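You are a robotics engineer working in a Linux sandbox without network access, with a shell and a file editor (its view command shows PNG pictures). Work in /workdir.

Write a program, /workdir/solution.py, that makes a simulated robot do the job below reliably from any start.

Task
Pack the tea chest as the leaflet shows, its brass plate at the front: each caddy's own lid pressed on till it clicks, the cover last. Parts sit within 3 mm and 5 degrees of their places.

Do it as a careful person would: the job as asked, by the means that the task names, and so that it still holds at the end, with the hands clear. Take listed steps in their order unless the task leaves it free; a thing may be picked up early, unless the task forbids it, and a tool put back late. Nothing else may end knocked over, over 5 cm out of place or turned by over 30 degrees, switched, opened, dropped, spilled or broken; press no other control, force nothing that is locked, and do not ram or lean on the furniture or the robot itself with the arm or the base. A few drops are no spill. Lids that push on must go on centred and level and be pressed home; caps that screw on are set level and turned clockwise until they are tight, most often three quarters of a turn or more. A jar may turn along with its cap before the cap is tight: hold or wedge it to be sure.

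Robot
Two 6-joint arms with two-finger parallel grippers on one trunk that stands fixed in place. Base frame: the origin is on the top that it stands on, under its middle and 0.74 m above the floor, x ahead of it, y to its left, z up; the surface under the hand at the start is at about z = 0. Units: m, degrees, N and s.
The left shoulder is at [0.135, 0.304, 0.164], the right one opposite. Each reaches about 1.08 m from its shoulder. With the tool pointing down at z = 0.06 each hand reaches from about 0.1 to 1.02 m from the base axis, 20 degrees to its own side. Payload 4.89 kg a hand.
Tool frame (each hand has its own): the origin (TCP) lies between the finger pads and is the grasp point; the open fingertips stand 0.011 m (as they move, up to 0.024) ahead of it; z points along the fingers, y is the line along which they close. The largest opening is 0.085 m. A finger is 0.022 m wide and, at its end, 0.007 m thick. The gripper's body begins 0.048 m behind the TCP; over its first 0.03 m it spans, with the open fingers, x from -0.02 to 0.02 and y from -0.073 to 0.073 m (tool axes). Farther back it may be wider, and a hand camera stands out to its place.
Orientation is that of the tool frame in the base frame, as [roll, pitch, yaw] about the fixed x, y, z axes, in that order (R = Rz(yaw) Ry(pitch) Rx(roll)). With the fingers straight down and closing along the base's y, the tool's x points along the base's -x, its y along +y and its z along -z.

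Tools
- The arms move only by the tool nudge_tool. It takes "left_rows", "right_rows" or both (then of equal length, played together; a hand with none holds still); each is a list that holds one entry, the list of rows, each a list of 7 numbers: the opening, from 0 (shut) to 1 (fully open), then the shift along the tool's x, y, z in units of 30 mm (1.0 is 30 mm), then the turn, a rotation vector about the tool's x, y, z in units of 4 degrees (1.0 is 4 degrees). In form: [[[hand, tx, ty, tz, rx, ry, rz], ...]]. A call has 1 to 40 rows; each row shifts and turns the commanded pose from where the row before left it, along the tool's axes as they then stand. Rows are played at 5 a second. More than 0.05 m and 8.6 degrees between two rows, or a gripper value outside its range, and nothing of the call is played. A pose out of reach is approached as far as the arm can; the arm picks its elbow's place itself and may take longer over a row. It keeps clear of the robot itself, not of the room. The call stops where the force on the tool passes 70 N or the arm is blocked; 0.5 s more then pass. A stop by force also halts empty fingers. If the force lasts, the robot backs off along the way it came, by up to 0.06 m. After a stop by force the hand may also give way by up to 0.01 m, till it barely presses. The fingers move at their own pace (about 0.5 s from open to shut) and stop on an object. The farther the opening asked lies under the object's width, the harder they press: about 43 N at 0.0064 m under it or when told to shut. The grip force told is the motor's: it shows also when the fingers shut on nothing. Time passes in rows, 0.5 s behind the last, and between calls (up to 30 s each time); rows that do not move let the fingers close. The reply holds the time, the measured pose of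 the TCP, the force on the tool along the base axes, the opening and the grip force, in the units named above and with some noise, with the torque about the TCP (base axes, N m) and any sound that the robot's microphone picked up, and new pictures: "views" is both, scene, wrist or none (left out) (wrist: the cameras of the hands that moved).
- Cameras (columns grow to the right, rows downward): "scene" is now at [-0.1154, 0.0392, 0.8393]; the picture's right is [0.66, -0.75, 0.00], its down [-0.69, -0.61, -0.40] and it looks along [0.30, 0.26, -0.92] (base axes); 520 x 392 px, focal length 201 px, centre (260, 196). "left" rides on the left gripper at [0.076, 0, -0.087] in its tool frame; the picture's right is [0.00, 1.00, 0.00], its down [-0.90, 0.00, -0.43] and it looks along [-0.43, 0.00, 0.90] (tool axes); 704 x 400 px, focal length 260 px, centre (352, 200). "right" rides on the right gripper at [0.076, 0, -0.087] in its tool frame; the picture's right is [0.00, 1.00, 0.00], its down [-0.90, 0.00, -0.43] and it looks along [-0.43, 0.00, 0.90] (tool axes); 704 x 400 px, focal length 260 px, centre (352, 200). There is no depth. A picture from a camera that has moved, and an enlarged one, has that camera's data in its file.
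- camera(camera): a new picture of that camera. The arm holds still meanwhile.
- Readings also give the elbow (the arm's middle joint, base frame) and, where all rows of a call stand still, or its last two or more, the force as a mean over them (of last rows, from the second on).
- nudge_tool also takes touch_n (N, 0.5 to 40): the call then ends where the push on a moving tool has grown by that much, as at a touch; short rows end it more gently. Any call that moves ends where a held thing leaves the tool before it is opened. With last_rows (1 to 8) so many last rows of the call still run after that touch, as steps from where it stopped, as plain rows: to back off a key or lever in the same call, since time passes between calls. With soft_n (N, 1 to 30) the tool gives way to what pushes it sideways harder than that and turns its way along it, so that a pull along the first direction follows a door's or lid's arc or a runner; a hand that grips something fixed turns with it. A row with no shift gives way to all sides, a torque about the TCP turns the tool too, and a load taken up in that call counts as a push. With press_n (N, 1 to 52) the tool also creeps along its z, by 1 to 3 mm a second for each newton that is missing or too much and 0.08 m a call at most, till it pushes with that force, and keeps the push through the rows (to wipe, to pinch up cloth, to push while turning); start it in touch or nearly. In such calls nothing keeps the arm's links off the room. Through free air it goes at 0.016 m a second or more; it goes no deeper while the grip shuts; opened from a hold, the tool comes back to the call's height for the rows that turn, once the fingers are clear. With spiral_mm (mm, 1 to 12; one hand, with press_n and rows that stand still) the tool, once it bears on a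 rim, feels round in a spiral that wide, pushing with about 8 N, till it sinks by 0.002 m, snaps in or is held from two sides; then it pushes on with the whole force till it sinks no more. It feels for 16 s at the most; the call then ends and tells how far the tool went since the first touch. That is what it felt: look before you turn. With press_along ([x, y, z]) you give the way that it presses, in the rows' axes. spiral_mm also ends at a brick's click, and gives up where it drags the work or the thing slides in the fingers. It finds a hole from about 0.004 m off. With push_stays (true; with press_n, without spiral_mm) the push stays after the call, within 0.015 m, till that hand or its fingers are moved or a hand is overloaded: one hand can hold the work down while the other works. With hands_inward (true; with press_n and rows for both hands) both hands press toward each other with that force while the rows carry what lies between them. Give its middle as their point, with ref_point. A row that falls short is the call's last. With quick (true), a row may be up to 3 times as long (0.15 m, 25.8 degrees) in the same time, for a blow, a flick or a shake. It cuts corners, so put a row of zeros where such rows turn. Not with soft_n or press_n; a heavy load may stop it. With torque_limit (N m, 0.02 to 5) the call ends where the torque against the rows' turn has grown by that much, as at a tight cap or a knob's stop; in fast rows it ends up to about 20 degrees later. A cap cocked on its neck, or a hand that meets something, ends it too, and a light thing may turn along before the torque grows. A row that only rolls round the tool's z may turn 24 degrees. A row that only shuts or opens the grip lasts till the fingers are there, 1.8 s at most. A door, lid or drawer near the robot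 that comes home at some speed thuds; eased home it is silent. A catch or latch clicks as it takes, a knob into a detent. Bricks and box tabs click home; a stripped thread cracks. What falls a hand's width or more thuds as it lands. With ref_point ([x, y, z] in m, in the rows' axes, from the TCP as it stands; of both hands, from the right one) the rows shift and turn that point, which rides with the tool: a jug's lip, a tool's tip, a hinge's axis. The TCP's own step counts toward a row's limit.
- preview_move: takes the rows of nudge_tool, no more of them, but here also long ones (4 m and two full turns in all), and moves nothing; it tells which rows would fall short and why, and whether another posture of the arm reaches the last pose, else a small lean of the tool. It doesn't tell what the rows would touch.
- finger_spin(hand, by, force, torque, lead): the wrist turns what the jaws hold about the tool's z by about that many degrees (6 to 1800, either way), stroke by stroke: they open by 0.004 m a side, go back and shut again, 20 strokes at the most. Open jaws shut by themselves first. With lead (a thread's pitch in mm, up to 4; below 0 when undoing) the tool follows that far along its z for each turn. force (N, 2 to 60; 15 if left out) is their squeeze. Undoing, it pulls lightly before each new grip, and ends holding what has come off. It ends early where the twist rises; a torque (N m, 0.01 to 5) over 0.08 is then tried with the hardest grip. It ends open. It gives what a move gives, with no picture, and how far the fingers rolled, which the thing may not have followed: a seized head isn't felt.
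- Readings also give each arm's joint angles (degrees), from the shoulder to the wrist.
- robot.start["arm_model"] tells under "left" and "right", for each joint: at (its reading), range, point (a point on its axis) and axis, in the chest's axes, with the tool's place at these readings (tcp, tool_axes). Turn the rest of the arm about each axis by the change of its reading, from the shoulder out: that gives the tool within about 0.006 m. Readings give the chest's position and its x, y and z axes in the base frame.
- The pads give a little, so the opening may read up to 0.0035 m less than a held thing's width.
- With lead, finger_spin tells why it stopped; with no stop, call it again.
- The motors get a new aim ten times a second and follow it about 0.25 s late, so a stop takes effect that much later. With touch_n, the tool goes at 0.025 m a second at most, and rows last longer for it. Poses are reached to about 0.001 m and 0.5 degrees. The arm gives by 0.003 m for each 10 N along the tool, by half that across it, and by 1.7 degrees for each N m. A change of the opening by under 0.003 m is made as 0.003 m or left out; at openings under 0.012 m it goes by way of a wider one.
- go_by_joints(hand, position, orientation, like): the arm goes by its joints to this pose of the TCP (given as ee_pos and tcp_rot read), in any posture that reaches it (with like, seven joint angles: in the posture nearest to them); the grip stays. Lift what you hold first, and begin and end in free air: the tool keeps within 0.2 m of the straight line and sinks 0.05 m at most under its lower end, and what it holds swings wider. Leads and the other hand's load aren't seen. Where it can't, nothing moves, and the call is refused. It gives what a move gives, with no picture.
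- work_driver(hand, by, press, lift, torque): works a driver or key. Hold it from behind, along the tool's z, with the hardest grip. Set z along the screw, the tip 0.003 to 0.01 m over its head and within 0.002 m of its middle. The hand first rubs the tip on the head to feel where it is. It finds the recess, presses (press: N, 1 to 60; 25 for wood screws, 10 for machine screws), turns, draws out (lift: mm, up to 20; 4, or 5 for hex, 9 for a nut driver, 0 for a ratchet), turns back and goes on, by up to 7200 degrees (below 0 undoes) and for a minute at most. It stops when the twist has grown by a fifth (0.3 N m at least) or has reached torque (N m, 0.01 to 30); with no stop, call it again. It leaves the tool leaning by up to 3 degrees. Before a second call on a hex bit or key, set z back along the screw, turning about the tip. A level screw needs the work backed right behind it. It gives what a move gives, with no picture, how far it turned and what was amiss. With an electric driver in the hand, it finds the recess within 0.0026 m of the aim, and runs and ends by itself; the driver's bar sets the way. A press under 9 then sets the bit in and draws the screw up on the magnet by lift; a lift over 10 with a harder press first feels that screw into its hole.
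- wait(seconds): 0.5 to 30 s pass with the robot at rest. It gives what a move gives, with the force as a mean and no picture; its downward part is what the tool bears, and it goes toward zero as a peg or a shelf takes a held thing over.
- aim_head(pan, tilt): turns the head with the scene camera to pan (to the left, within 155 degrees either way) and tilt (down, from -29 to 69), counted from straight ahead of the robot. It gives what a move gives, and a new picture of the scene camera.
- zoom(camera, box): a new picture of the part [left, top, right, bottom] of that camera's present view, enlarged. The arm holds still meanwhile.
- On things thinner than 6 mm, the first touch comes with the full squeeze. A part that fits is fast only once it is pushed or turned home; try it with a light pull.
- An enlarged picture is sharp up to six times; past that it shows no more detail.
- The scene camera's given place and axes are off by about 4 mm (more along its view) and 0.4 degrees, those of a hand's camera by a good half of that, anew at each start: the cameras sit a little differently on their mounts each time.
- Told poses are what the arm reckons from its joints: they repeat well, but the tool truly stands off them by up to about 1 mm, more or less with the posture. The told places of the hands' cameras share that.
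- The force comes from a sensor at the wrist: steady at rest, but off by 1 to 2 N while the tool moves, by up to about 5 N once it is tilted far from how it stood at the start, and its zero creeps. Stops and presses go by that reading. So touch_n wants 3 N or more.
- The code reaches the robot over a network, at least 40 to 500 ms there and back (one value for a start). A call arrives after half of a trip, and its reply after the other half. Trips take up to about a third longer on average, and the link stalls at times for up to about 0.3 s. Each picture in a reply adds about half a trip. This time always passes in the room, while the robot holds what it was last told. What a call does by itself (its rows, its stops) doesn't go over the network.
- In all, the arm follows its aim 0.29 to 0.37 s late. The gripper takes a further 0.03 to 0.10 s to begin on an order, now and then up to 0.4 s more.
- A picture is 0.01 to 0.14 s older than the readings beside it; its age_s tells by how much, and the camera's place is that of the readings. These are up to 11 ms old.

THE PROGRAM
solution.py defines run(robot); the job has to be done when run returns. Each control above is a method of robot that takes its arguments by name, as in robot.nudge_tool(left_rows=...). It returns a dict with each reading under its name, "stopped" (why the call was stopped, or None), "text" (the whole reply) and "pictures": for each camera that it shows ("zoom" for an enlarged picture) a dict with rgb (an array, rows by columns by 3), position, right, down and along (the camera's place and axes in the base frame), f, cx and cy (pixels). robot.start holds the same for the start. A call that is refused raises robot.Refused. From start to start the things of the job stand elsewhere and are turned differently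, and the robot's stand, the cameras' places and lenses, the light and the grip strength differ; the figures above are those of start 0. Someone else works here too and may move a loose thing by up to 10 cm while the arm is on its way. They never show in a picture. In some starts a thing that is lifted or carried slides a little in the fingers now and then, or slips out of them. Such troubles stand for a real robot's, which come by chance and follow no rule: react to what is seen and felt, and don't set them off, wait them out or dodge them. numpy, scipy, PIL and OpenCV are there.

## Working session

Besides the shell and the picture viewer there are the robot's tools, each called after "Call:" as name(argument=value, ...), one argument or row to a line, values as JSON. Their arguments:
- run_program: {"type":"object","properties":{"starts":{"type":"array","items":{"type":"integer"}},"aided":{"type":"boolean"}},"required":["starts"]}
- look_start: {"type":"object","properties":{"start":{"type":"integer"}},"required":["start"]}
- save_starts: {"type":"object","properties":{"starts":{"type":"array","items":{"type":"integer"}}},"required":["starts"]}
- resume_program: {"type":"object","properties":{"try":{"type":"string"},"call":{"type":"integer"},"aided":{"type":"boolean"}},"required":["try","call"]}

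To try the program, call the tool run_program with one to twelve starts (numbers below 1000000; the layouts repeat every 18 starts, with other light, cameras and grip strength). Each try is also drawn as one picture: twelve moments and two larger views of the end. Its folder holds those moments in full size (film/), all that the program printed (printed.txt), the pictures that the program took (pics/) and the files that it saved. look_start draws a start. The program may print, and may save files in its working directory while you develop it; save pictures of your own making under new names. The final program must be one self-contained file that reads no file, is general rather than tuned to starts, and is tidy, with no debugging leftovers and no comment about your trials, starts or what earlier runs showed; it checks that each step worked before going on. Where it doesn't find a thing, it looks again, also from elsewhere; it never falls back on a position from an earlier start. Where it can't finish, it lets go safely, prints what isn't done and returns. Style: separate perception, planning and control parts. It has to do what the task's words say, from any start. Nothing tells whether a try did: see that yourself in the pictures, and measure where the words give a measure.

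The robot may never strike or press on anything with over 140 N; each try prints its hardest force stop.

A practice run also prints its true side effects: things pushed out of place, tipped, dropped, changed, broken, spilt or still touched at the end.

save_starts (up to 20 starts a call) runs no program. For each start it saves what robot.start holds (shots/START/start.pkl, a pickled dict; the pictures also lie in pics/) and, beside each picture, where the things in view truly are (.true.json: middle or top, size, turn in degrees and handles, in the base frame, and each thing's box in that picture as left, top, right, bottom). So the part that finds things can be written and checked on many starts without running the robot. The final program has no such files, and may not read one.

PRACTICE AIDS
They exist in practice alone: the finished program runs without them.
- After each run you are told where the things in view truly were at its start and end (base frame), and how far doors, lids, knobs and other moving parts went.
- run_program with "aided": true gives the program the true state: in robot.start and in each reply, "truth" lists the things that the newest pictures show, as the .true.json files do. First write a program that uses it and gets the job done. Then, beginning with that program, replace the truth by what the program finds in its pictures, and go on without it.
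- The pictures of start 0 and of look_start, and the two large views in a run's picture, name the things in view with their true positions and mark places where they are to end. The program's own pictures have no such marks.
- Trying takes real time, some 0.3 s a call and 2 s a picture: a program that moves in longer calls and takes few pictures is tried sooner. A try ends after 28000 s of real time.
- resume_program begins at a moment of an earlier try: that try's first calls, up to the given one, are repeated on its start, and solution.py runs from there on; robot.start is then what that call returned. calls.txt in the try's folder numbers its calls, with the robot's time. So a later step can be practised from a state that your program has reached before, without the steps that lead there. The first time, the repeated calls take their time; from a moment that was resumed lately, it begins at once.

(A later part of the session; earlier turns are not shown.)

```bash
cd /workdir && cat src/40_perception.py src/45_finding.py
```

```text
# ---------------------------------------------------------------- perception: pictures

class View:
    """One picture and the camera that took it."""

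    def __init__(self, picture, hand, mount_error):
        axes = np.column_stack([picture["right"], picture["down"], picture["along"]])
        self.told_pose = pose(picture["position"], Rotation.from_matrix(axes).as_matrix())
        self.pose = self.told_pose @ twist(mount_error)
        self.hand = hand
        self.f = picture["f"]
        self.centre = np.array([picture["cx"], picture["cy"]]) - 0.5
        self.size = np.array(picture["rgb"].shape[1::-1])
        self.image = cv2.GaussianBlur(picture["rgb"].astype(np.float32), (0, 0), 0.8)
        self.contrast = contrast_of(self.image)
        self.table_colour = np.median(self.image[::4, ::4], axis=(0, 1))

    @property
    def eye(self):
        return self.pose[:3, 3]

    def project(self, points, camera=None):
        seen = apply(inv(self.pose if camera is None else camera), points)
        return seen[..., :2] / np.maximum(seen[..., 2:], 1e-3) * self.f + self.centre

    def frames(self, points):
        pixels = self.project(points)
        return ((pixels > 2) & (pixels < self.size - 3)).all(axis=-1)

    def shows(self, points, things=()):
        """Which points lie in the picture with neither the hand nor these things before them."""
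        shown = self.frames(points)
        for thing in (self.hand, *things):
            into_own = inv(thing.pose)
            eye, own = apply(into_own, self.eye), apply(into_own, points)
            for solid in thing.kind.solids:
                shown &= ~solid.hides(eye, own)
        return shown

    def colours(self, points):
        return sample(self.image, self.project(points))


def sample(image, pixels):
    """The image at these pixels, which may be a list or a grid."""
    grid = pixels.reshape(-1, pixels.shape[-2], 2).astype(np.float32)
    values = cv2.remap(image, grid, None, cv2.INTER_LINEAR, borderMode=cv2.BORDER_REPLICATE)
    return values.reshape(*pixels.shape[:-1], -1)


def contrast_of(image):
    """Each colour's slope along the columns and along the rows, relative to its brightness."""
    brightness = cv2.GaussianBlur(image, (0, 0), 4) + 20
    return [cv2.Sobel(image, cv2.CV_32F, dx, 1 - dx, scale=1 / 8) / brightness for dx in (1, 0)]


# ---------------------------------------------------------------- perception: fitting outlines

FAINT_EDGE = 0.012      # contrast per pixel of an edge that counts by half


class Outline:
    """A thing's visible outline, and the picture's edges within some reach across it."""

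    def __init__(self, view, thing, others, reach):
        self.view = view
        eye = apply(inv(thing.pose), view.eye)
        pieces = [(*piece, np.full(len(piece[0]), shape.shade))
                  for shape in thing.kind.solids + thing.kind.marks if shape.shade is not None
                  for piece in shape.outline(eye)]
        points, directions, inward, shade = [np.concatenate(column) for column in zip(*pieces)]
        shown = view.shows(apply(thing.pose, points), [thing, *others])
        self.share_shown = shown.mean()
        self.points, shade = points[shown], shade[shown]
        if not shown.any():
            return

        def image_step(steps):
            return view.project(apply(thing.pose, self.points + MM * steps[shown])) - self.pixels

        self.pixels = view.project(apply(thing.pose, self.points))
        along = unit(image_step(directions))
        self.normals = along[:, ::-1] * (1, -1)
        self.normals *= np.where((self.normals * image_step(inward)).sum(axis=1) < 0, -1, 1)[:, None]
        self.pixel_size = norm(apply(thing.pose, self.points) - view.eye, axis=1) / view.f
        self.half = int(np.clip(reach / self.pixel_size.min() + 2, 3, 60))

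        spots = self.pixels[:, None] + np.arange(-self.half, self.half + 1)[:, None] * self.normals[:, None]
        slopes = np.mean([[sample(slope, spots + aside * along[:, None]) for slope in view.contrast]
                          for aside in (-1.5, 0, 1.5)], axis=0)
        across, lengthwise = [np.einsum("inkc,ni->nkc", slopes, way) for way in (self.normals, along)]
        self.strength = np.where(shade[:, None] == 0, norm(across, axis=-1) / np.sqrt(3),
                                 shade[:, None] * across.mean(axis=-1))
        clean = np.maximum(self.strength - 1.5 * norm(lengthwise, axis=-1) / np.sqrt(3), 0)
        crest = self.strength >= maximum_filter1d(self.strength, 3, axis=1)
        self.edges = crest * clean ** 2 / (clean ** 2 + FAINT_EDGE ** 2)
        self.edges[:, [0, -1]] = 0

    def offsets(self, thing_pose, camera=None):
        """How far each point moves across the outline, in pixels, with the thing at another pose."""
        moved = self.view.project(apply(thing_pose, self.points), camera)
        return ((moved - self.pixels) * self.normals).sum(axis=1)

    def nearest_edges(self):
        """For each point the offset of its likeliest edge, and how much that edge counts."""
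        steps = np.arange(-self.half, self.half + 1)
        liking = self.edges * np.sqrt(np.abs(self.strength)) * np.exp(-(steps / self.half) ** 2)
        rows, best = np.arange(len(self.points)), np.clip(liking.argmax(axis=1), 1, 2 * self.half - 1)
        before, peak, after = [self.strength[rows, best + k] for k in (-1, 0, 1)]
        between = np.clip((after - before) / (2 * np.maximum(2 * peak - before - after, 1e-6)), -1, 1)
        return steps[best] + between, self.edges[rows, best]


def looseness(x=0, y=0, z=0, roll=0, pitch=0, yaw=0):
    """How far a pose may be off, in mm and degrees, along and about its own axes."""
    return np.r_[np.array([x, y, z]) * MM, np.radians([roll, pitch, yaw])]


def fit(view, thing, loose, others=(), pivot=None):
    """The thing moved so that its outline lies on the picture's edges, or None if out of sight.

    It moves along and about the axes of the pivot (its own, if none is given).
    """
    pivot = thing.pose if pivot is None else pivot
    in_pivot, free = inv(pivot) @ thing.pose, np.flatnonzero(loose)

    def moved(amounts):
        return pivot @ twist(np.eye(6)[:, free] @ amounts * loose) @ in_pivot

    extent = max(norm(apply(in_pivot, solid.corners()), axis=1).max() for solid in thing.kind.solids)
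    outline = Outline(view, thing, others, 2.5 * np.hypot(loose[:3].max(), extent * loose[3:].max()))
    if len(outline.points) < 12:
        return None
    amounts = best_overlay(outline, np.column_stack([outline.offsets(moved(step / 10)) * 10
                                                     for step in np.eye(len(free))]))
    for reach in (1.0 * MM, 0.5 * MM):
        outline = Outline(view, thing.at(moved(amounts)), others, reach)
        if len(outline.points) < 12:
            return None
        offsets, weights = outline.nearest_edges()
        amounts = least_squares(lambda a: np.r_[weights * (outline.offsets(moved(a)) - offsets), 0.5 * a],
                                amounts, loss="cauchy", f_scale=0.7).x
    misses = np.abs(outline.offsets(moved(amounts)) - offsets)
    agreeing = weights * (misses < 0.8 + 0.4 * MM / outline.pixel_size)
    return replace(thing, pose=moved(amounts), support=float(agreeing.mean()))


def fit_held(view, thing, tool):
    """A held thing where it truly sits between the fingers, or None if it is not there.

    It is taken to have slid only if that explains the picture clearly better.
    """
    pads, swing = tool @ pose((0, 0, 0.012)), 1 if thing.kind is COVER else 0
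    steady = fit(view, thing, looseness(0.5, 0.3, yaw=swing), pivot=pads)
    slid = fit(view, thing, looseness(2, 0.3, 2.5, 0, 2.5, swing), pivot=pads)
    held = slid if slid and (not steady or slid.support > steady.support + 0.08) else steady
    return held if held and held.support > 0.4 else None


def best_overlay(outline, leverage):
    """The amounts of each free move that put most of an outline on edges, by narrowing trials."""
    chance = np.random.default_rng(0)
    rows, best = np.arange(len(outline.points)), np.zeros(leverage.shape[1])
    typical = np.median(norm(leverage, axis=1))
    for width in (1.0, 0.5, 0.25, 0.12):
        slack = 2 * round(0.15 * width * typical) + 3
        reward = uniform_filter1d(maximum_filter1d(outline.edges, slack, axis=1), 3, axis=1)
        trials = np.vstack([best, best + width * chance.standard_normal((250 * len(best), len(best)))])
        columns = np.clip(np.rint(trials @ leverage.T).astype(int) + outline.half, 0, 2 * outline.half)
        best = trials[np.argmax(reward[rows, columns].mean(axis=1) - 0.004 * (trials ** 2).sum(axis=1))]
    return best


def mount_error_from(views, chest, others):
    """How a hand's camera sits off its told place, from pictures of the chest with the hand turned."""
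    loose = np.r_[looseness(2, 2, 2, 0.3, 0.3, 0.3), looseness(10, 10, 0.01, 0.01, 0.01, 3)]
    fitted = [fit(view, chest, looseness(4, 4, 2, yaw=1.5), others) for view in views]
    outlines = [Outline(view, found, others, 0.7 * MM) for view, found in zip(views, fitted)
                if found and found.support > 0.55]
    if len(outlines) < 2:
        return None
    edges = [outline.nearest_edges() for outline in outlines]

    def misses(amounts):
        error, shift = np.split(amounts * loose, 2)
        return np.concatenate([2 * amounts] + [
            weights * (outline.offsets(chest.pose @ twist(shift), outline.view.told_pose @ twist(error))
                       - offsets) for outline, (offsets, weights) in zip(outlines, edges)])

    rough = least_squares(misses, np.zeros(12)).x
    error, shift = np.split(least_squares(misses, rough, loss="soft_l1", f_scale=0.7).x * loose, 2)
    return error, chest.at(chest.pose @ twist(shift))


# ---------------------------------------------------------------- perception: finding things

def rectangle(half_x, half_y, middle=0.0):
    """Points round a rectangle and its normals there, as complex numbers, from half sizes in mm."""
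    xs, ys = np.arange(-half_x, half_x, 1.0), np.arange(-half_y, half_y, 1.0)
    points = np.r_[xs + 1j * half_y, xs - 1j * half_y, half_x + 1j * ys, -half_x + 1j * ys]
    return middle + points * MM, np.r_[np.full(2 * len(xs), 1j), np.ones(2 * len(ys))]


def circle(radius):
    normals = np.exp(2j * np.pi * np.arange(160) / 160)
    return normals * radius * MM, normals


# What each kind shows from above: the height of that figure, the figure, and a cell size for it.
TOP_FIGURES = {
    CHEST: (0.042, [rectangle(60, 89)], 2 * MM),
    COVER: (0.051, [rectangle(66, 95), rectangle(50, 79)], 2 * MM),
    FULL_RACK: (0.048, [rectangle(2, 55, x) for x in RACK_SLOTS], 1.5 * MM),
    CADDY: (0.060, [circle(21)], 1.2 * MM),
    LID: (0.015, [circle(24)], 1.2 * MM),
}


def edge_directions(view, z, cell):
    """The picture laid flat at a height: its corner, and each cell's edge at twice its angle."""
    eye = view.eye
    corners = np.array(list(product(*zip((0, 0), view.size))))
    rays = np.column_stack([(corners - view.centre) / view.f, np.ones(4)]) @ view.pose[:3, :3].T
    spread = rays[:, :2] / np.maximum(-rays[:, 2:], 1e-3) * (eye[2] - z)
    low, high = [eye[:2] + np.clip(end, -0.45, 0.45) for end in (spread.min(axis=0), spread.max(axis=0))]
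    xs, ys = np.meshgrid(*[np.arange(a, b, cell) for a, b in zip(low, high)], indexing="ij")
    points = np.stack([xs, ys, np.full_like(xs, z)], axis=-1)
    smooth = cv2.GaussianBlur(view.image, (0, 0), 0.5 * cell * view.f / (eye[2] - z))
    along_y, along_x = contrast_of(sample(smooth, view.project(points)))
    slope = along_x + 1j * along_y
    power = (np.abs(slope) ** 2).mean(axis=-1) + (1.5 * FAINT_EDGE) ** 2
    return low, (slope ** 2).mean(axis=-1) / power * view.frames(points)


def sightings(view, kind, most):
    """The likeliest rough poses of a kind's top figure in a picture."""
    z, figures, cell = TOP_FIGURES[kind]
    points, normals = [np.concatenate(column) for column in zip(*figures)]
    low, directions = edge_directions(view, z, cell)
    shape = [cv2.getOptimalDFTSize(n + int(np.abs(points).max() / cell)) for n in directions.shape]
    spectrum = fft2(directions, shape)
    yaws = [0] if kind in ROUND else np.arange(-90, 90, 3)
    scores = []
    for yaw in yaws:
        spin, stencil = np.exp(1j * np.radians(yaw)), np.zeros(shape, np.complex64)
        cells = np.round(points * spin / cell)
        np.add.at(stencil, (cells.real.astype(int), cells.imag.astype(int)), (normals * spin) ** 2)
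        match = ifft2(spectrum * fft2(stencil).conj()).real / len(points)
        scores.append(match[:directions.shape[0], :directions.shape[1]])
    score, which = np.max(scores, axis=0), np.argmax(scores, axis=0)
    peaks = np.argwhere((score == maximum_filter(score, int(0.03 / cell))) & (score > 0.3))
    peaks = sorted(peaks, key=lambda peak: -score[tuple(peak)])[:most]
    return [Thing(kind, upright(*(low + peak * cell), 0, yaws[which[tuple(peak)]])) for peak in peaks]


def find_all(view, kind, others=()):
    """Every thing of a kind that stands on the table in a picture, the best seen first."""
    loose = looseness(2, 2, yaw=0 if kind in ROUND else 1.5)
    fitted = [fit(view, guess, loose, others) for guess in sightings(view, kind, 14 if kind in ROUND else 3)]
    return sorted((thing for thing in fitted if thing and looks_like(view, thing)),
                  key=lambda thing: -thing.support)


# ---------------------------------------------------------------- perception: looks

# A tint is redness, blueness and lightness, measured against the table's.
TINT_AXES = np.array([[1, -1, 0], [-0.5, -0.5, 1], [0.2, 0.2, 0.2]])
PAINTS = {"red": (0.95, -0.28, -0.22), "green": (-0.86, 0.06, -0.2), "blue": (-0.66, 1.23, -0.15),
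          "yellow": (0.05, -1.07, 0.0), "white": (-0.11, 0.32, 0.0), "black": (-0.12, 0.4, -0.52)}
SHEEN = np.array([-0.03, 0.1, -0.07])       # what any glossy paint fades to
PAINTED_SPOTS = {LID: ring(0.012, 0.015, 24),
                 CADDY: np.vstack([ring(0.0229, 0.05, 96), ring(0.024, 0.047, 48)])}


def tint_of(view, colours):
    return np.log((colours + 10) / (view.table_colour + 10)) @ TINT_AXES.T


def tints(view, thing, points, others=()):
    """The tints at those of a thing's points that are in sight."""
    points = apply(thing.pose, points)
    return tint_of(view, view.colours(points)[view.shows(points, [thing, *others])])


def tint(view, thing, points):
    seen = tints(view, thing, points)
    return np.median(seen, axis=0) if len(seen) else np.full(3, np.nan)


def grain(view, thing, z):
    """How speckled a round thing's top is: tea leaves are, paint is not."""
    rings = [apply(thing.pose, ring(radius * MM, z, 90)) for radius in (9, 11, 13, 15, 17)]
    grey = view.colours(np.array(rings)).mean(axis=-1)
    return np.abs(grey - np.roll(grey, 4, axis=1)).mean() / (grey.mean() + 10)


LEAST_SUPPORT = {CHEST: 0.55, FULL_RACK: 0.6, LONG: 0.5, SHORT: 0.5, CADDY: 0.6, LID: 0.7, COVER: 0.68}


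def looks_like(view, thing):
    """Whether a fitted outline also has the looks of its kind."""
    if thing.support < LEAST_SUPPORT[thing.kind]:
        return False
    if thing.kind is CADDY:
        return grain(view, thing, 0.058) > 0.06
    if thing.kind is LID:
        stands_out = norm(tint(view, thing, PAINTED_SPOTS[LID]) - tint(view, thing, ring(0.034, 0, 36)))
        return grain(view, thing, 0.015) < 0.05 and stands_out > 0.25
    if thing.kind is FULL_RACK:
        plate = [(x, y, 0.004) for x in (-0.053, -0.024, -0.016, 0.016, 0.024, 0.053)
                 for y in np.linspace(-0.035, 0.035, 8)]
        _, blueness, lightness = tints(view, thing, plate).T
        return ((blueness > 0.2) & (lightness < -0.1)).sum() > 0.75 * len(blueness)
    return True


def is_bare(view, spot, radius):
    """Whether a picture shows nothing but table round a spot."""
    points = np.vstack([ring(r, 0, 160) for r in np.arange(0, radius, 2 * MM)]) + spot
    if not view.shows(points).all():
        return False
    slopes = norm([sample(slope, view.project(points)) for slope in view.contrast], axis=0)
    return slopes.mean(axis=-1).max() < 0.055 and np.abs(tint_of(view, view.colours(points))[:, :2]).max() < 0.4


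def colour_misfits(view, thing):
    """How badly each paint explains a caddy's or a lid's tint. From afar a thin rim looks faded."""
    seen = np.minimum(tint(view, thing, PAINTED_SPOTS[thing.kind]), (np.inf, np.inf, 0)) - SHEEN
    paints = np.array(list(PAINTS.values())) - SHEEN
    faintest = 0.2 if norm(view.eye - thing.place) / view.f > 0.6 * MM else 0.8
    strengths = np.clip(paints @ seen / (paints ** 2).sum(axis=1), faintest, 1.1)
    return norm(seen - strengths[:, None] * paints, axis=1)


def shows_plate(view, chest):
    """Whether the chest's front is much yellower in its middle than beside it."""
    middle, beside = [tint(view, chest, [(-0.067, side * y, z) for y in ys for side in (-1, 1) for z in (0.014, 0.02)])
                      for ys in (np.arange(0, 0.02, 0.002), np.arange(0.036, 0.056, 0.002))]
    return beside[1] - middle[1] > 0.15


# The centred lines of print on a label: their height, half their width in degrees, and how much
# each counts. The blank strips lie between and beside them.
PRINT_LINES = ((0.034, 29, 1.0), (0.026, 42, 0.4), (0.0195, 12, 1.0))
BLANK_STRIPS = (0.0375, 0.0305, 0.0222, 0.016)


def label_yaw(view, caddy, others):
    """The caddy's turn as its label tells it, or None if no print is in sight."""
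    toward_eye = np.degrees(np.arctan2(*(view.eye - caddy.place)[1::-1]))
    angles = np.arange(-60, 61)

    def strip(z):
        spots = np.radians(toward_eye + angles)
        return caddy.place + np.column_stack([0.024 * np.cos(spots), 0.024 * np.sin(spots), z + 0 * spots])

    def lightness(z):
        return np.log(np.mean([view.colours(strip(z + dz * MM)) for dz in (-0.5, 0, 0.5)], axis=(0, 2)) + 5)

    blanks = [lightness(z) for z in BLANK_STRIPS]
    middles, score = np.arange(-100, 101), 0
    for (z, half_width, weight), above, below in zip(PRINT_LINES, blanks, blanks[1:]):
        ink = maximum_filter1d((above + below) / 2 - lightness(z), 5) / np.cos(np.radians(angles))
        evidence = (np.clip(ink / 0.08, 0, 1) - 0.5) * view.shows(strip(z), others)
        within = np.clip(half_width + 2 - np.abs(angles - middles[:, None]), -3, 3) / 6 + 0.5
        score = score + weight * within @ (evidence * np.cos(np.radians(angles)))
    return toward_eye + 180 + middles[score.argmax()] if score.max() > 3 else None


# ---------------------------------------------------------------- perception: telling things apart

class Census:
    """Gathers sightings from picture after picture, and puts the wanted names to them."""
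    KINDS = {"chest": CHEST, "rack": FULL_RACK, "cover": COVER, "caddy": CADDY, "lid": LID}

    def __init__(self, names, known):
        self.wanted = {name: self.KINDS[name.split()[-1]] for name in names}
        self.known = known
        self.groups = []

    def add(self, view):
        for kind in set(self.wanted.values()):
            for thing in find_all(view, kind, self.known):
                if any(other.kind is kind and apart(other.pose, thing.pose) < 0.015 for other in self.known):
                    continue
                misfits = colour_misfits(view, thing) if kind in ROUND else np.zeros(1)
                same = [group for group in self.groups
                        if group[0][0].kind is kind and apart(group[0][0].pose, thing.pose) < 0.015]
                if not same:
                    self.groups.append([])
                (same or self.groups)[-1].append((thing, misfits))

    def identify(self):
        """The best sighting for each name that has a fitting one."""
        def misfit(name, group):
            things, misfits = zip(*group)
            if things[0].kind is not self.wanted[name]:
                return 9
            colour = list(PAINTS).index(name.split()[0]) if things[0].kind in ROUND else 0
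            return np.nan_to_num(np.mean(misfits, axis=0)[colour], nan=1) - 0.02 * sum(t.support for t in things)

        names = list(self.wanted)
        costs = np.array([[min(misfit(name, group), 0.35) for group in self.groups] for name in names])
        return {names[row]: max((thing for thing, _ in self.groups[column]), key=lambda thing: thing.support)
                for row, column in zip(*linear_sum_assignment(costs)) if costs[row, column] < 0.35}


def dividers_in_rack(view, others):
    """The rack, its long divider, and the short ones from the nearer on; None if they are not all seen."""
    for full in find_all(view, FULL_RACK, others)[:1]:
        rack = Thing(RACK, full.pose)
        slots = [full.pose @ upright(x, 0, 0.004) for x in RACK_SLOTS]
        choices = []
        for long_slot in slots:
            in_order = sorted(slots, key=lambda slot: apart(slot, long_slot))
            guesses = [Thing(kind, slot) for kind, slot in zip((LONG, SHORT, SHORT), in_order)]
            choices.append([fit(view, guess, looseness(1, 3), [*others, rack, *(g for g in guesses if g is not guess)])
                            for guess in guesses])
        whole = [dividers for dividers in choices if all(dividers)]
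        if whole:
            return rack, *max(whole, key=lambda dividers: sum(divider.support for divider in dividers))
    return None
```

```bash
cd /workdir && cat src/50_planning.py src/60_control.py
```

```text
# ---------------------------------------------------------------- planning: what the leaflet shows

@dataclass(frozen=True, eq=False)
class Part:
    """One step of the leaflet: a thing and its seat in the chest's axes."""
    name: str
    kind: Kind
    seat: np.ndarray


FLOOR = 0.008
CELLS = {"green": (0.029, 0.058), "red": (0.029, 0.0), "yellow": (0.029, -0.058),
         "blue": (-0.029, 0.058), "white": (-0.029, 0.0), "black": (-0.029, -0.058)}
LEAFLET = [
    Part("long divider", LONG, upright(0, 0, FLOOR)),
    Part("first short divider", SHORT, upright(0, 0.029, FLOOR, 90)),
    Part("second short divider", SHORT, upright(0, -0.029, FLOOR, 90)),
    *[Part(f"{colour} caddy", CADDY, upright(*cell, FLOOR)) for colour, cell in CELLS.items()],
    *[Part(f"{colour} lid", LID, upright(*cell, FLOOR + 0.05)) for colour, cell in CELLS.items()],
    Part("cover", COVER, upright(0, 0, 0.034)),
]


def same_looking_turns(kind):
    """The turns about its own z after which a thing looks as before."""
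    return {CADDY: (0,), LID: range(0, 360, 45)}.get(kind, (0, 180))


# ---------------------------------------------------------------- planning: reach and routes

class Reach:
    """Where one arm stands, and which ways and poses suit it."""
    SIDESTEP = 0.127        # the wrist passes the foot's axis at this distance
    WRIST_BEHIND_TCP = 0.242
    RING = 0.29             # routes keep this far from the foot's axis

    def __init__(self, side):
        self.sign = 1 if side == "left" else -1
        self.foot = np.array([0.06, 0.42 * self.sign])

    def distance(self, point):
        return norm(point[:2] - self.foot)

    def wrist(self, tool):
        return tool[:3, 3] - self.WRIST_BEHIND_TCP * tool[:3, 2]

    def heading(self, tool):
        x, y = self.wrist(tool)[:2] - self.foot
        return np.degrees(np.arctan2(y, x) + self.sign * np.arcsin(min(1, self.SIDESTEP / np.hypot(x, y))))

    def shoulder(self, tool):
        return Thing(SHOULDER, upright(*self.foot, 0, self.heading(tool) - 90 * self.sign))

    def unwound_yaw(self, tool):
        """The hand's yaw, counted so that the wrist passes no stop between two such values."""
        return self.heading(tool) + wrap(yaw_of(tool) - self.heading(tool))

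    def strain(self, tool):
        """How awkward a pose is: 0 if it is easy, infinite if it is plainly out of reach."""
        stretch = self.distance(self.wrist(tool))
        wrist_turn = abs(self.unwound_yaw(tool) - self.heading(tool))
        if not 0.195 < stretch < 0.93 or wrist_turn > 168:
            return np.inf
        return 30 * max(0.26 - stretch, stretch - 0.84, 0) + max(wrist_turn - 140, 0) / 30

    def parked(self, bearing, distance):
        angle = self.sign * bearing
        return hand_pose((*self.foot, 0.36) + turn("z", angle)[:, 0] * distance, angle)

    def route(self, start, goal, height):
        """Legs of poses from start to goal, at that height or above and round the arm's own foot."""
        up, down = [at_height(end, max(end[2, 3], height)) for end in (start, goal)]
        out, back = [pose(self.off_foot(end[:3, 3]), end[:3, :3]) for end in (up, down)]
        return [line(start, up), line(up, out), self.sweep(out, back), line(back, down), line(down, goal)]

    def off_foot(self, points):
        spokes = points[..., :2] - self.foot
        lengths = np.maximum(norm(spokes, axis=-1, keepdims=True), self.RING)
        return np.concatenate([self.foot + unit(spokes) * lengths, points[..., 2:]], axis=-1)

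    def sweep(self, start, goal):
        track = self.off_foot(np.linspace(start[:3, 3], goal[:3, 3], 400))
        run = np.r_[0, np.cumsum(norm(np.diff(track, axis=0), axis=1) + 1e-9)]
        first, last = self.unwound_yaw(start), self.unwound_yaw(goal)
        lean = turn("z", -first) @ start[:3, :3]
        change = rotation_vector(lean.T @ turn("z", -last) @ goal[:3, :3])
        return [pose([np.interp(share * run[-1], run, column) for column in track.T],
                     turn("z", first + share * (last - first)) @ lean
                     @ Rotation.from_rotvec(share * change).as_matrix())
                for share in shares(run[-1], abs(last - first) + np.degrees(norm(change)))]


def shares(length, degrees):
    """How much of a move is done after each of its rows."""
    count = int(np.ceil(max(length / 0.044, degrees / 8) - 1e-4))
    return np.arange(1, count + 1) / max(count, 1)


def line(start, goal):
    shift, change = goal[:3, 3] - start[:3, 3], rotation_vector(start[:3, :3].T @ goal[:3, :3])
    return [pose(start[:3, 3] + share * shift, start[:3, :3] @ Rotation.from_rotvec(share * change).as_matrix())
            for share in shares(norm(shift), np.degrees(norm(change)))]


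def room(mover, obstacles, enough=0.02):
    """The least distance between a thing and the obstacles, counted up to what is enough."""
    least, points = enough, mover.points
    for obstacle in obstacles:
        near = points[norm(points - obstacle.middle, axis=1) < obstacle.kind.radius + least]
        if len(near):
            own = apply(inv(obstacle.pose), near)
            least = min(least, *(solid.distance(own).min() for solid in obstacle.kind.solids))
    return least


def awkwardness(tool):
    """A hand is best held upright with its camera toward the robot, away from unknown things."""
    return tilt_of(tool @ pose(axes=FINGERS_DOWN)) / 12 + (wrap(yaw_of(tool)) / 100) ** 2


# ---------------------------------------------------------------- planning: where to look from

HAND_CAMERA = pose((0.076, 0, -0.087), turn("y", -25.3) @ turn("z", 90))      # in the tool's axes
FOCAL_LENGTH = 260
TRAVEL_HEIGHT = 0.15


def viewpoints(reach, point, yaw):
    """Tool poses from which the hand's camera sees a point, those nearest to this yaw first."""
    def cost(tool):
        return reach.strain(tool) + awkwardness(upright(0, 0, 0, -yaw) @ tool)

    tools = [hand_pose(point, yaw + aside, lean) @ pose(-apply(HAND_CAMERA, (0, -0.01, 0.24)))
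             for aside in range(-180, 180, 30) for lean in (0, -15, 15)]
    return sorted((tool for tool in tools if np.isfinite(cost(tool)) and tool[2, 3] > 0.125), key=cost)


# ---------------------------------------------------------------- planning: grips and carries

@dataclass(frozen=True, eq=False)
class Grip:
    """The tool's pose in a thing's axes, the width that the fingers close on, and their opening before."""
    tool: np.ndarray
    width: float
    opening: float
    cost: float

    @property
    def release_opening(self):
        return self.width + 0.007

    @property
    def carrying_height(self):
        return CARRY_CLEARANCE + self.tool[2, 3]


def grips_at(tip_height, width, spins, leans, offsets=(0.0,), cost=0.0):
    """Grips whose fingertips reach down to a height on the thing, at offsets along its own y."""
    return [Grip(hand_pose((0, offset, tip_height + 0.011 * np.sin(np.radians(abs(lean)))), spin, lean)
                 @ pose((0, 0, -fingertip_reach(width))),
                 width, width + spare, cost + 15 * abs(offset) + (spare < 0.01))
            for spin, lean, offset, spare in product(spins, leans, offsets, (0.016, 0.005))]


def centred_between_fingers(in_hand, grip):
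    """A thing's pose in the tool's axes once the closing fingers have lined it up."""
    x, _, z = in_hand[:3, 3]
    return pose((x, 0, z), grip.tool[:3, :3].T)


ALL_ROUND, CROSSWISE, SLIGHT = range(0, 360, 15), (-90, 90), (0, -10, 10, -20, 20)
GRIPS = {
    LONG: grips_at(0.017, 0.004, CROSSWISE, SLIGHT, (0, -0.048, 0.048)),
    SHORT: grips_at(0.017, 0.004, CROSSWISE, SLIGHT, (-0.022, 0.022, -0.034, 0.034)),
    CADDY: (grips_at(0.0522, 0.043, ALL_ROUND, SLIGHT)
            + grips_at(0.028, 0.048, ALL_ROUND, (0, -15, 15, -30, 30, -45, 45), cost=1)),
    LID: grips_at(0.003, 0.048, ALL_ROUND, SLIGHT),
    COVER: grips_at(0.057, 0.022, ALL_ROUND, SLIGHT),
}
CARRY_CLEARANCE = 0.085     # of a carried thing's foot above the table
LEAST_ROOM = 0.001


@dataclass(frozen=True, eq=False)
class Carry:
    """A way to move a thing: its grip, the tool's pose at the pick, and the thing's pose at the end."""
    grip: Grip
    pick: np.ndarray
    goal: np.ndarray

    @property
    def drop(self):
        return self.goal @ self.grip.tool


def carries(reach, thing, goals, obstacles):
    """The ways for an arm to take a thing to one of the goals without touching others, best first."""
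    costs = {}

    def pose_cost(tool, opening):
        key = (np.round(tool, 4) + 0.0).tobytes(), opening
        if key not in costs:
            costs[key] = reach.strain(tool) + awkwardness(tool)
            if np.isfinite(costs[key]):
                spare = room(hand_at(tool, opening), [*obstacles, reach.shoulder(tool)])
                costs[key] += max(0.008 - spare, 0) / 0.002 if spare > LEAST_ROOM else np.inf
        return costs[key]

    def cost(carry):
        picking = carry.grip.cost + pose_cost(carry.pick, carry.grip.opening)
        return picking + pose_cost(carry.drop, carry.grip.release_opening) if np.isfinite(picking) else picking

    def load_clears_shoulder(carry):
        legs = reach.route(carry.pick, carry.drop, carry.grip.carrying_height)
        return all(room(thing.at(tool @ inv(carry.grip.tool)), [reach.shoulder(tool)]) > 0.008
                   for leg in legs for tool in leg[::-2])

    options = [Carry(grip, thing.pose @ grip.tool, goal) for grip in GRIPS[thing.kind] for goal in goals]
    return filter(load_clears_shoulder, sorted((c for c in options if np.isfinite(cost(c))), key=cost))


def pressing_poses(reach, point, yaw):
    """Tool poses with the lowest edge of the shut fingertips on a point, those nearest to this yaw first."""
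    def cost(tool):
        return reach.strain(tool) + awkwardness(upright(0, 0, 0, -yaw) @ tool)

    tools = [hand_pose(point, yaw + aside, lean) @ pose((0.011 * np.sign(lean), 0, -fingertip_reach(0)))
             for aside in range(-180, 180, 30) for lean in SLIGHT]
    return sorted((tool for tool in tools if np.isfinite(cost(tool))), key=cost)


def resting_places(thing, reaches, obstacles):
    """Level poses on the table, clear of these obstacles, that the arms reach well; the best first."""
    def cost(place):
        distances = [reach.distance(place[:3, 3]) for reach in reaches]
        return sum(5 * max(0.3 - d, d - 0.8, 0) for d in distances) + apart(place, thing.pose)

    places = [upright(x, y) for x in np.arange(0.16, 0.45, 0.02) for y in np.arange(-0.4, 0.85, 0.02)]
    return (place for place in sorted(places, key=cost) if room(thing.at(place), obstacles, 0.04) > 0.035)


# ---------------------------------------------------------------- control

class Setback(Exception):
    """A step went wrong in a way that a fresh look and another try may mend."""


class Arm:
    """One arm with its gripper and its camera."""
    WIDEST = 0.085
    PICTURE = np.array([704.0, 400.0])
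    ASIDE, AWAY = [(35, 0.33)], [(35, 0.33), (110, 0.29), (140, 0.5)]      # bearings and distances

    def __init__(self, robot, side):
        self.robot, self.side, self.reach = robot, side, Reach(side)
        self.mount_error = None
        self.opening = self.WIDEST
        self.parking = []
        self.sounds = ""
        self.read(robot.start)
        self.aim, self.aim_known = self.tool, True      # the commanded pose, reckoned from the rows

    def read(self, reply):
        def own(name):
            return reply.get(f"{self.side}_{name}")

        self.tool = pose(own("ee_pos"), Rotation.from_euler("xyz", own("tcp_rot"), degrees=True).as_matrix())
        self.gap = own("finger_gap")
        self.force = np.array(own("wrist_force") if own("mean force") is None else own("mean force"))
        self.torque = np.array(own("wrist_torque"))
        self.sounds += str(reply.get("heard") or "")

    def rows(self, poses):
        steps = [inv(before) @ after for before, after in zip([self.aim, *poses], poses)]
        rows = [[min(self.opening / self.WIDEST, 1), *step[:3, 3] / 0.03,
                 *np.degrees(rotation_vector(step[:3, :3])) / 4] for step in steps]
        return {f"{self.side}_rows": [np.array(rows).tolist()]}

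    def can_follow(self, legs):
        """Whether the arm could run through these legs of poses, clear of the robot itself."""
        thinned = ([tool for leg in legs for tool in leg[::-stride][::-1]] for stride in range(1, 20))
        poses = next(poses for poses in thinned if len(poses) <= 40)
        return not poses or "every row is in reach" in self.robot.preview_move(**self.rows(poses))["text"]

    def follow(self, poses, **options):
        """Run through poses, and tell why the arm stopped early if it did."""
        for first in range(0, len(poses), 40):
            batch = poses[first:first + 40]
            reply = self.robot.nudge_tool(**self.rows(batch), **options)
            self.read(reply)
            fell_short = self.aim_known and norm(self.tool[:3, 3] - batch[-1][:3, 3]) > 0.012
            if reply["stopped"] or fell_short or "press_n" in options:
                self.aim, self.aim_known = self.tool, False
                return reply["stopped"] or ("it fell short" if fell_short else None)
            self.aim = batch[-1]
        return None

    def run(self, poses, **options):
        stopped = self.follow(poses, **options)
        if stopped:
            raise Setback(f"the {self.side} arm stopped: {stopped}")

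    def go(self, target, rest=0, **options):
        """Move in a straight line, then stand still for some rows."""
        self.run(line(self.aim, target) + [target] * rest, **options)

    def rise(self, height=TRAVEL_HEIGHT):
        """Go straight up into free air. There the readings tell the aim, if a stop or a press left it unknown."""
        self.go(at_height(self.aim, max(self.aim[2, 3], height)), rest=0 if self.aim_known else 3)
        if not self.aim_known:
            self.aim, self.aim_known = self.tool, True

    def route(self, target, height=TRAVEL_HEIGHT):
        return self.reach.route(self.aim, target, height)

    def fly(self, target, height=TRAVEL_HEIGHT):
        """Go to a pose through free air, and there bring the reckoned aim nearer to the readings."""
        self.run([tool for leg in self.route(target, height) for tool in leg] + [target])
        slip = inv(self.aim) @ self.tool
        self.aim = self.aim @ twist(0.3 * np.r_[slip[:3, 3], rotation_vector(slip[:3, :3])])

    def try_to_fly(self, target, height=TRAVEL_HEIGHT):
        possible = self.can_follow(self.route(target, height))
        if possible:
            self.fly(target, height)
        return possible

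    def park(self, stations):
        """Go along these stations, or back along those passed, until the last one given."""
        while len(self.parking) < len(stations):
            self.fly(self.reach.parked(*stations[len(self.parking)]), 0.3)
            self.parking = stations[:len(self.parking) + 1]

    def come_back(self):
        while len(self.parking) > 1:
            self.fly(self.reach.parked(*self.parking[-2]))
            self.parking = self.parking[:-1]
        self.parking = []

    def set_opening(self, opening):
        self.opening = opening
        self.run([self.aim])

    def holds(self):
        return self.opening == 0 and self.gap > 0.002

    def heard_click(self):
        return "snap" in self.sounds or "click" in self.sounds

    def picture(self, box):
        reply = self.robot.zoom(camera=self.side, box=[float(edge) for edge in box])
        return View(reply["pictures"]["zoom"], hand_at(self.tool, self.gap),
                    np.zeros(6) if self.mount_error is None else self.mount_error)

    def look_at(self, *things):
        """A picture enlarged round these things."""
        seen = apply(inv(self.tool @ HAND_CAMERA), np.vstack([thing.points for thing in things]))
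        pixels = np.clip(self.PICTURE / 2 + FOCAL_LENGTH * seen[:, :2] / seen[:, 2:], 0, self.PICTURE)
        low, high = pixels.min(axis=0) - 18, pixels.max(axis=0) + 18
        half = self.PICTURE / 2 * np.clip(((high - low) / self.PICTURE).max(), 0.42, 1)
        middle = np.clip((low + high) / 2, half, self.PICTURE - half)
        return self.picture([*(middle - half), *(middle + half)])


# Heights above its seat at which a part may catch on a rim of the chest, a caddy or the rack.
RIMS = {LONG: (0.034, 0.0285), SHORT: (0.044, 0.034, 0.0285, 0.022), CADDY: (0.044,), LID: (0.010,),
        COVER: (0.008,), RACK: (0.014,)}
SEATED_WITHIN = 0.0028
FEELING_STEPS = 1.1 * MM * np.array([step for step in product(range(-2, 3), repeat=2) if any(step)])


def feel_into_seat(arm, seat, rims=()):
    """Lower a held part until it rests, and tell how far above its seat that is.

    Each rim is tried gently. Where the part catches, the hand feels round for the way in.
    """
    arm.go(shifted(seat, dz=max(rims, default=0) + 0.005), rest=4)
    unloaded, aside = arm.force, np.zeros(2)

    def push_at(offset, height, **options):
        target = shifted(seat, *offset, height)
        arm.follow(line(arm.aim, target) + [target] * 2, **options)
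        if not arm.holds():
            raise Setback("it left the fingers")
        return arm.force[2] - unloaded[2]

    def height_now():
        return arm.tool[2, 3] - seat[2, 3]

    for height in [rim - beyond for rim in rims for beyond in (0.0013, 0.003)]:
        push = push_at(aside, height)
        if push > 2.2:
            off_rim = unit(np.cross(arm.torque, (0, 0, 1))[:2])
            hint = 0.2 * np.clip((arm.force - unloaded)[:2], -1, 1) + 0.05 * off_rim
            steps = sorted(FEELING_STEPS, key=lambda step: norm(step) - step @ hint)
            aside = next((aside + step for step in steps if push_at(aside + step, height) < push / 2), None)
            if aside is None:
                raise Setback("it caught on a rim")
    push_at(aside, 0.001, touch_n=5)
    height = height_now()
    while height > -0.012 and push_at(aside, height := height - 0.002) < 3.2:
        pass
    if height_now() > max(min(rims, default=0.01) - 0.003, SEATED_WITHIN) or height_now() < -0.008:
        raise Setback(f"it came to rest {height_now() / MM:.0f} mm above its seat")
    return height_now()


def press_down(arm, tool, forces):
    """Press straight down at this pose with each force in turn until a click, and tell the height reached."""
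    arm.set_opening(0)
    arm.follow(line(arm.aim, shifted(tool, dz=-0.002)), touch_n=4)
    down = (arm.aim[:3, :3].T @ (0, 0, -1)).tolist()
    arm.sounds = ""
    for force in forces:
        arm.follow([arm.aim] * 6, press_n=force, press_along=down)
        if arm.heard_click():
            break
    return arm.tool[2, 3] - tool[2, 3]
```

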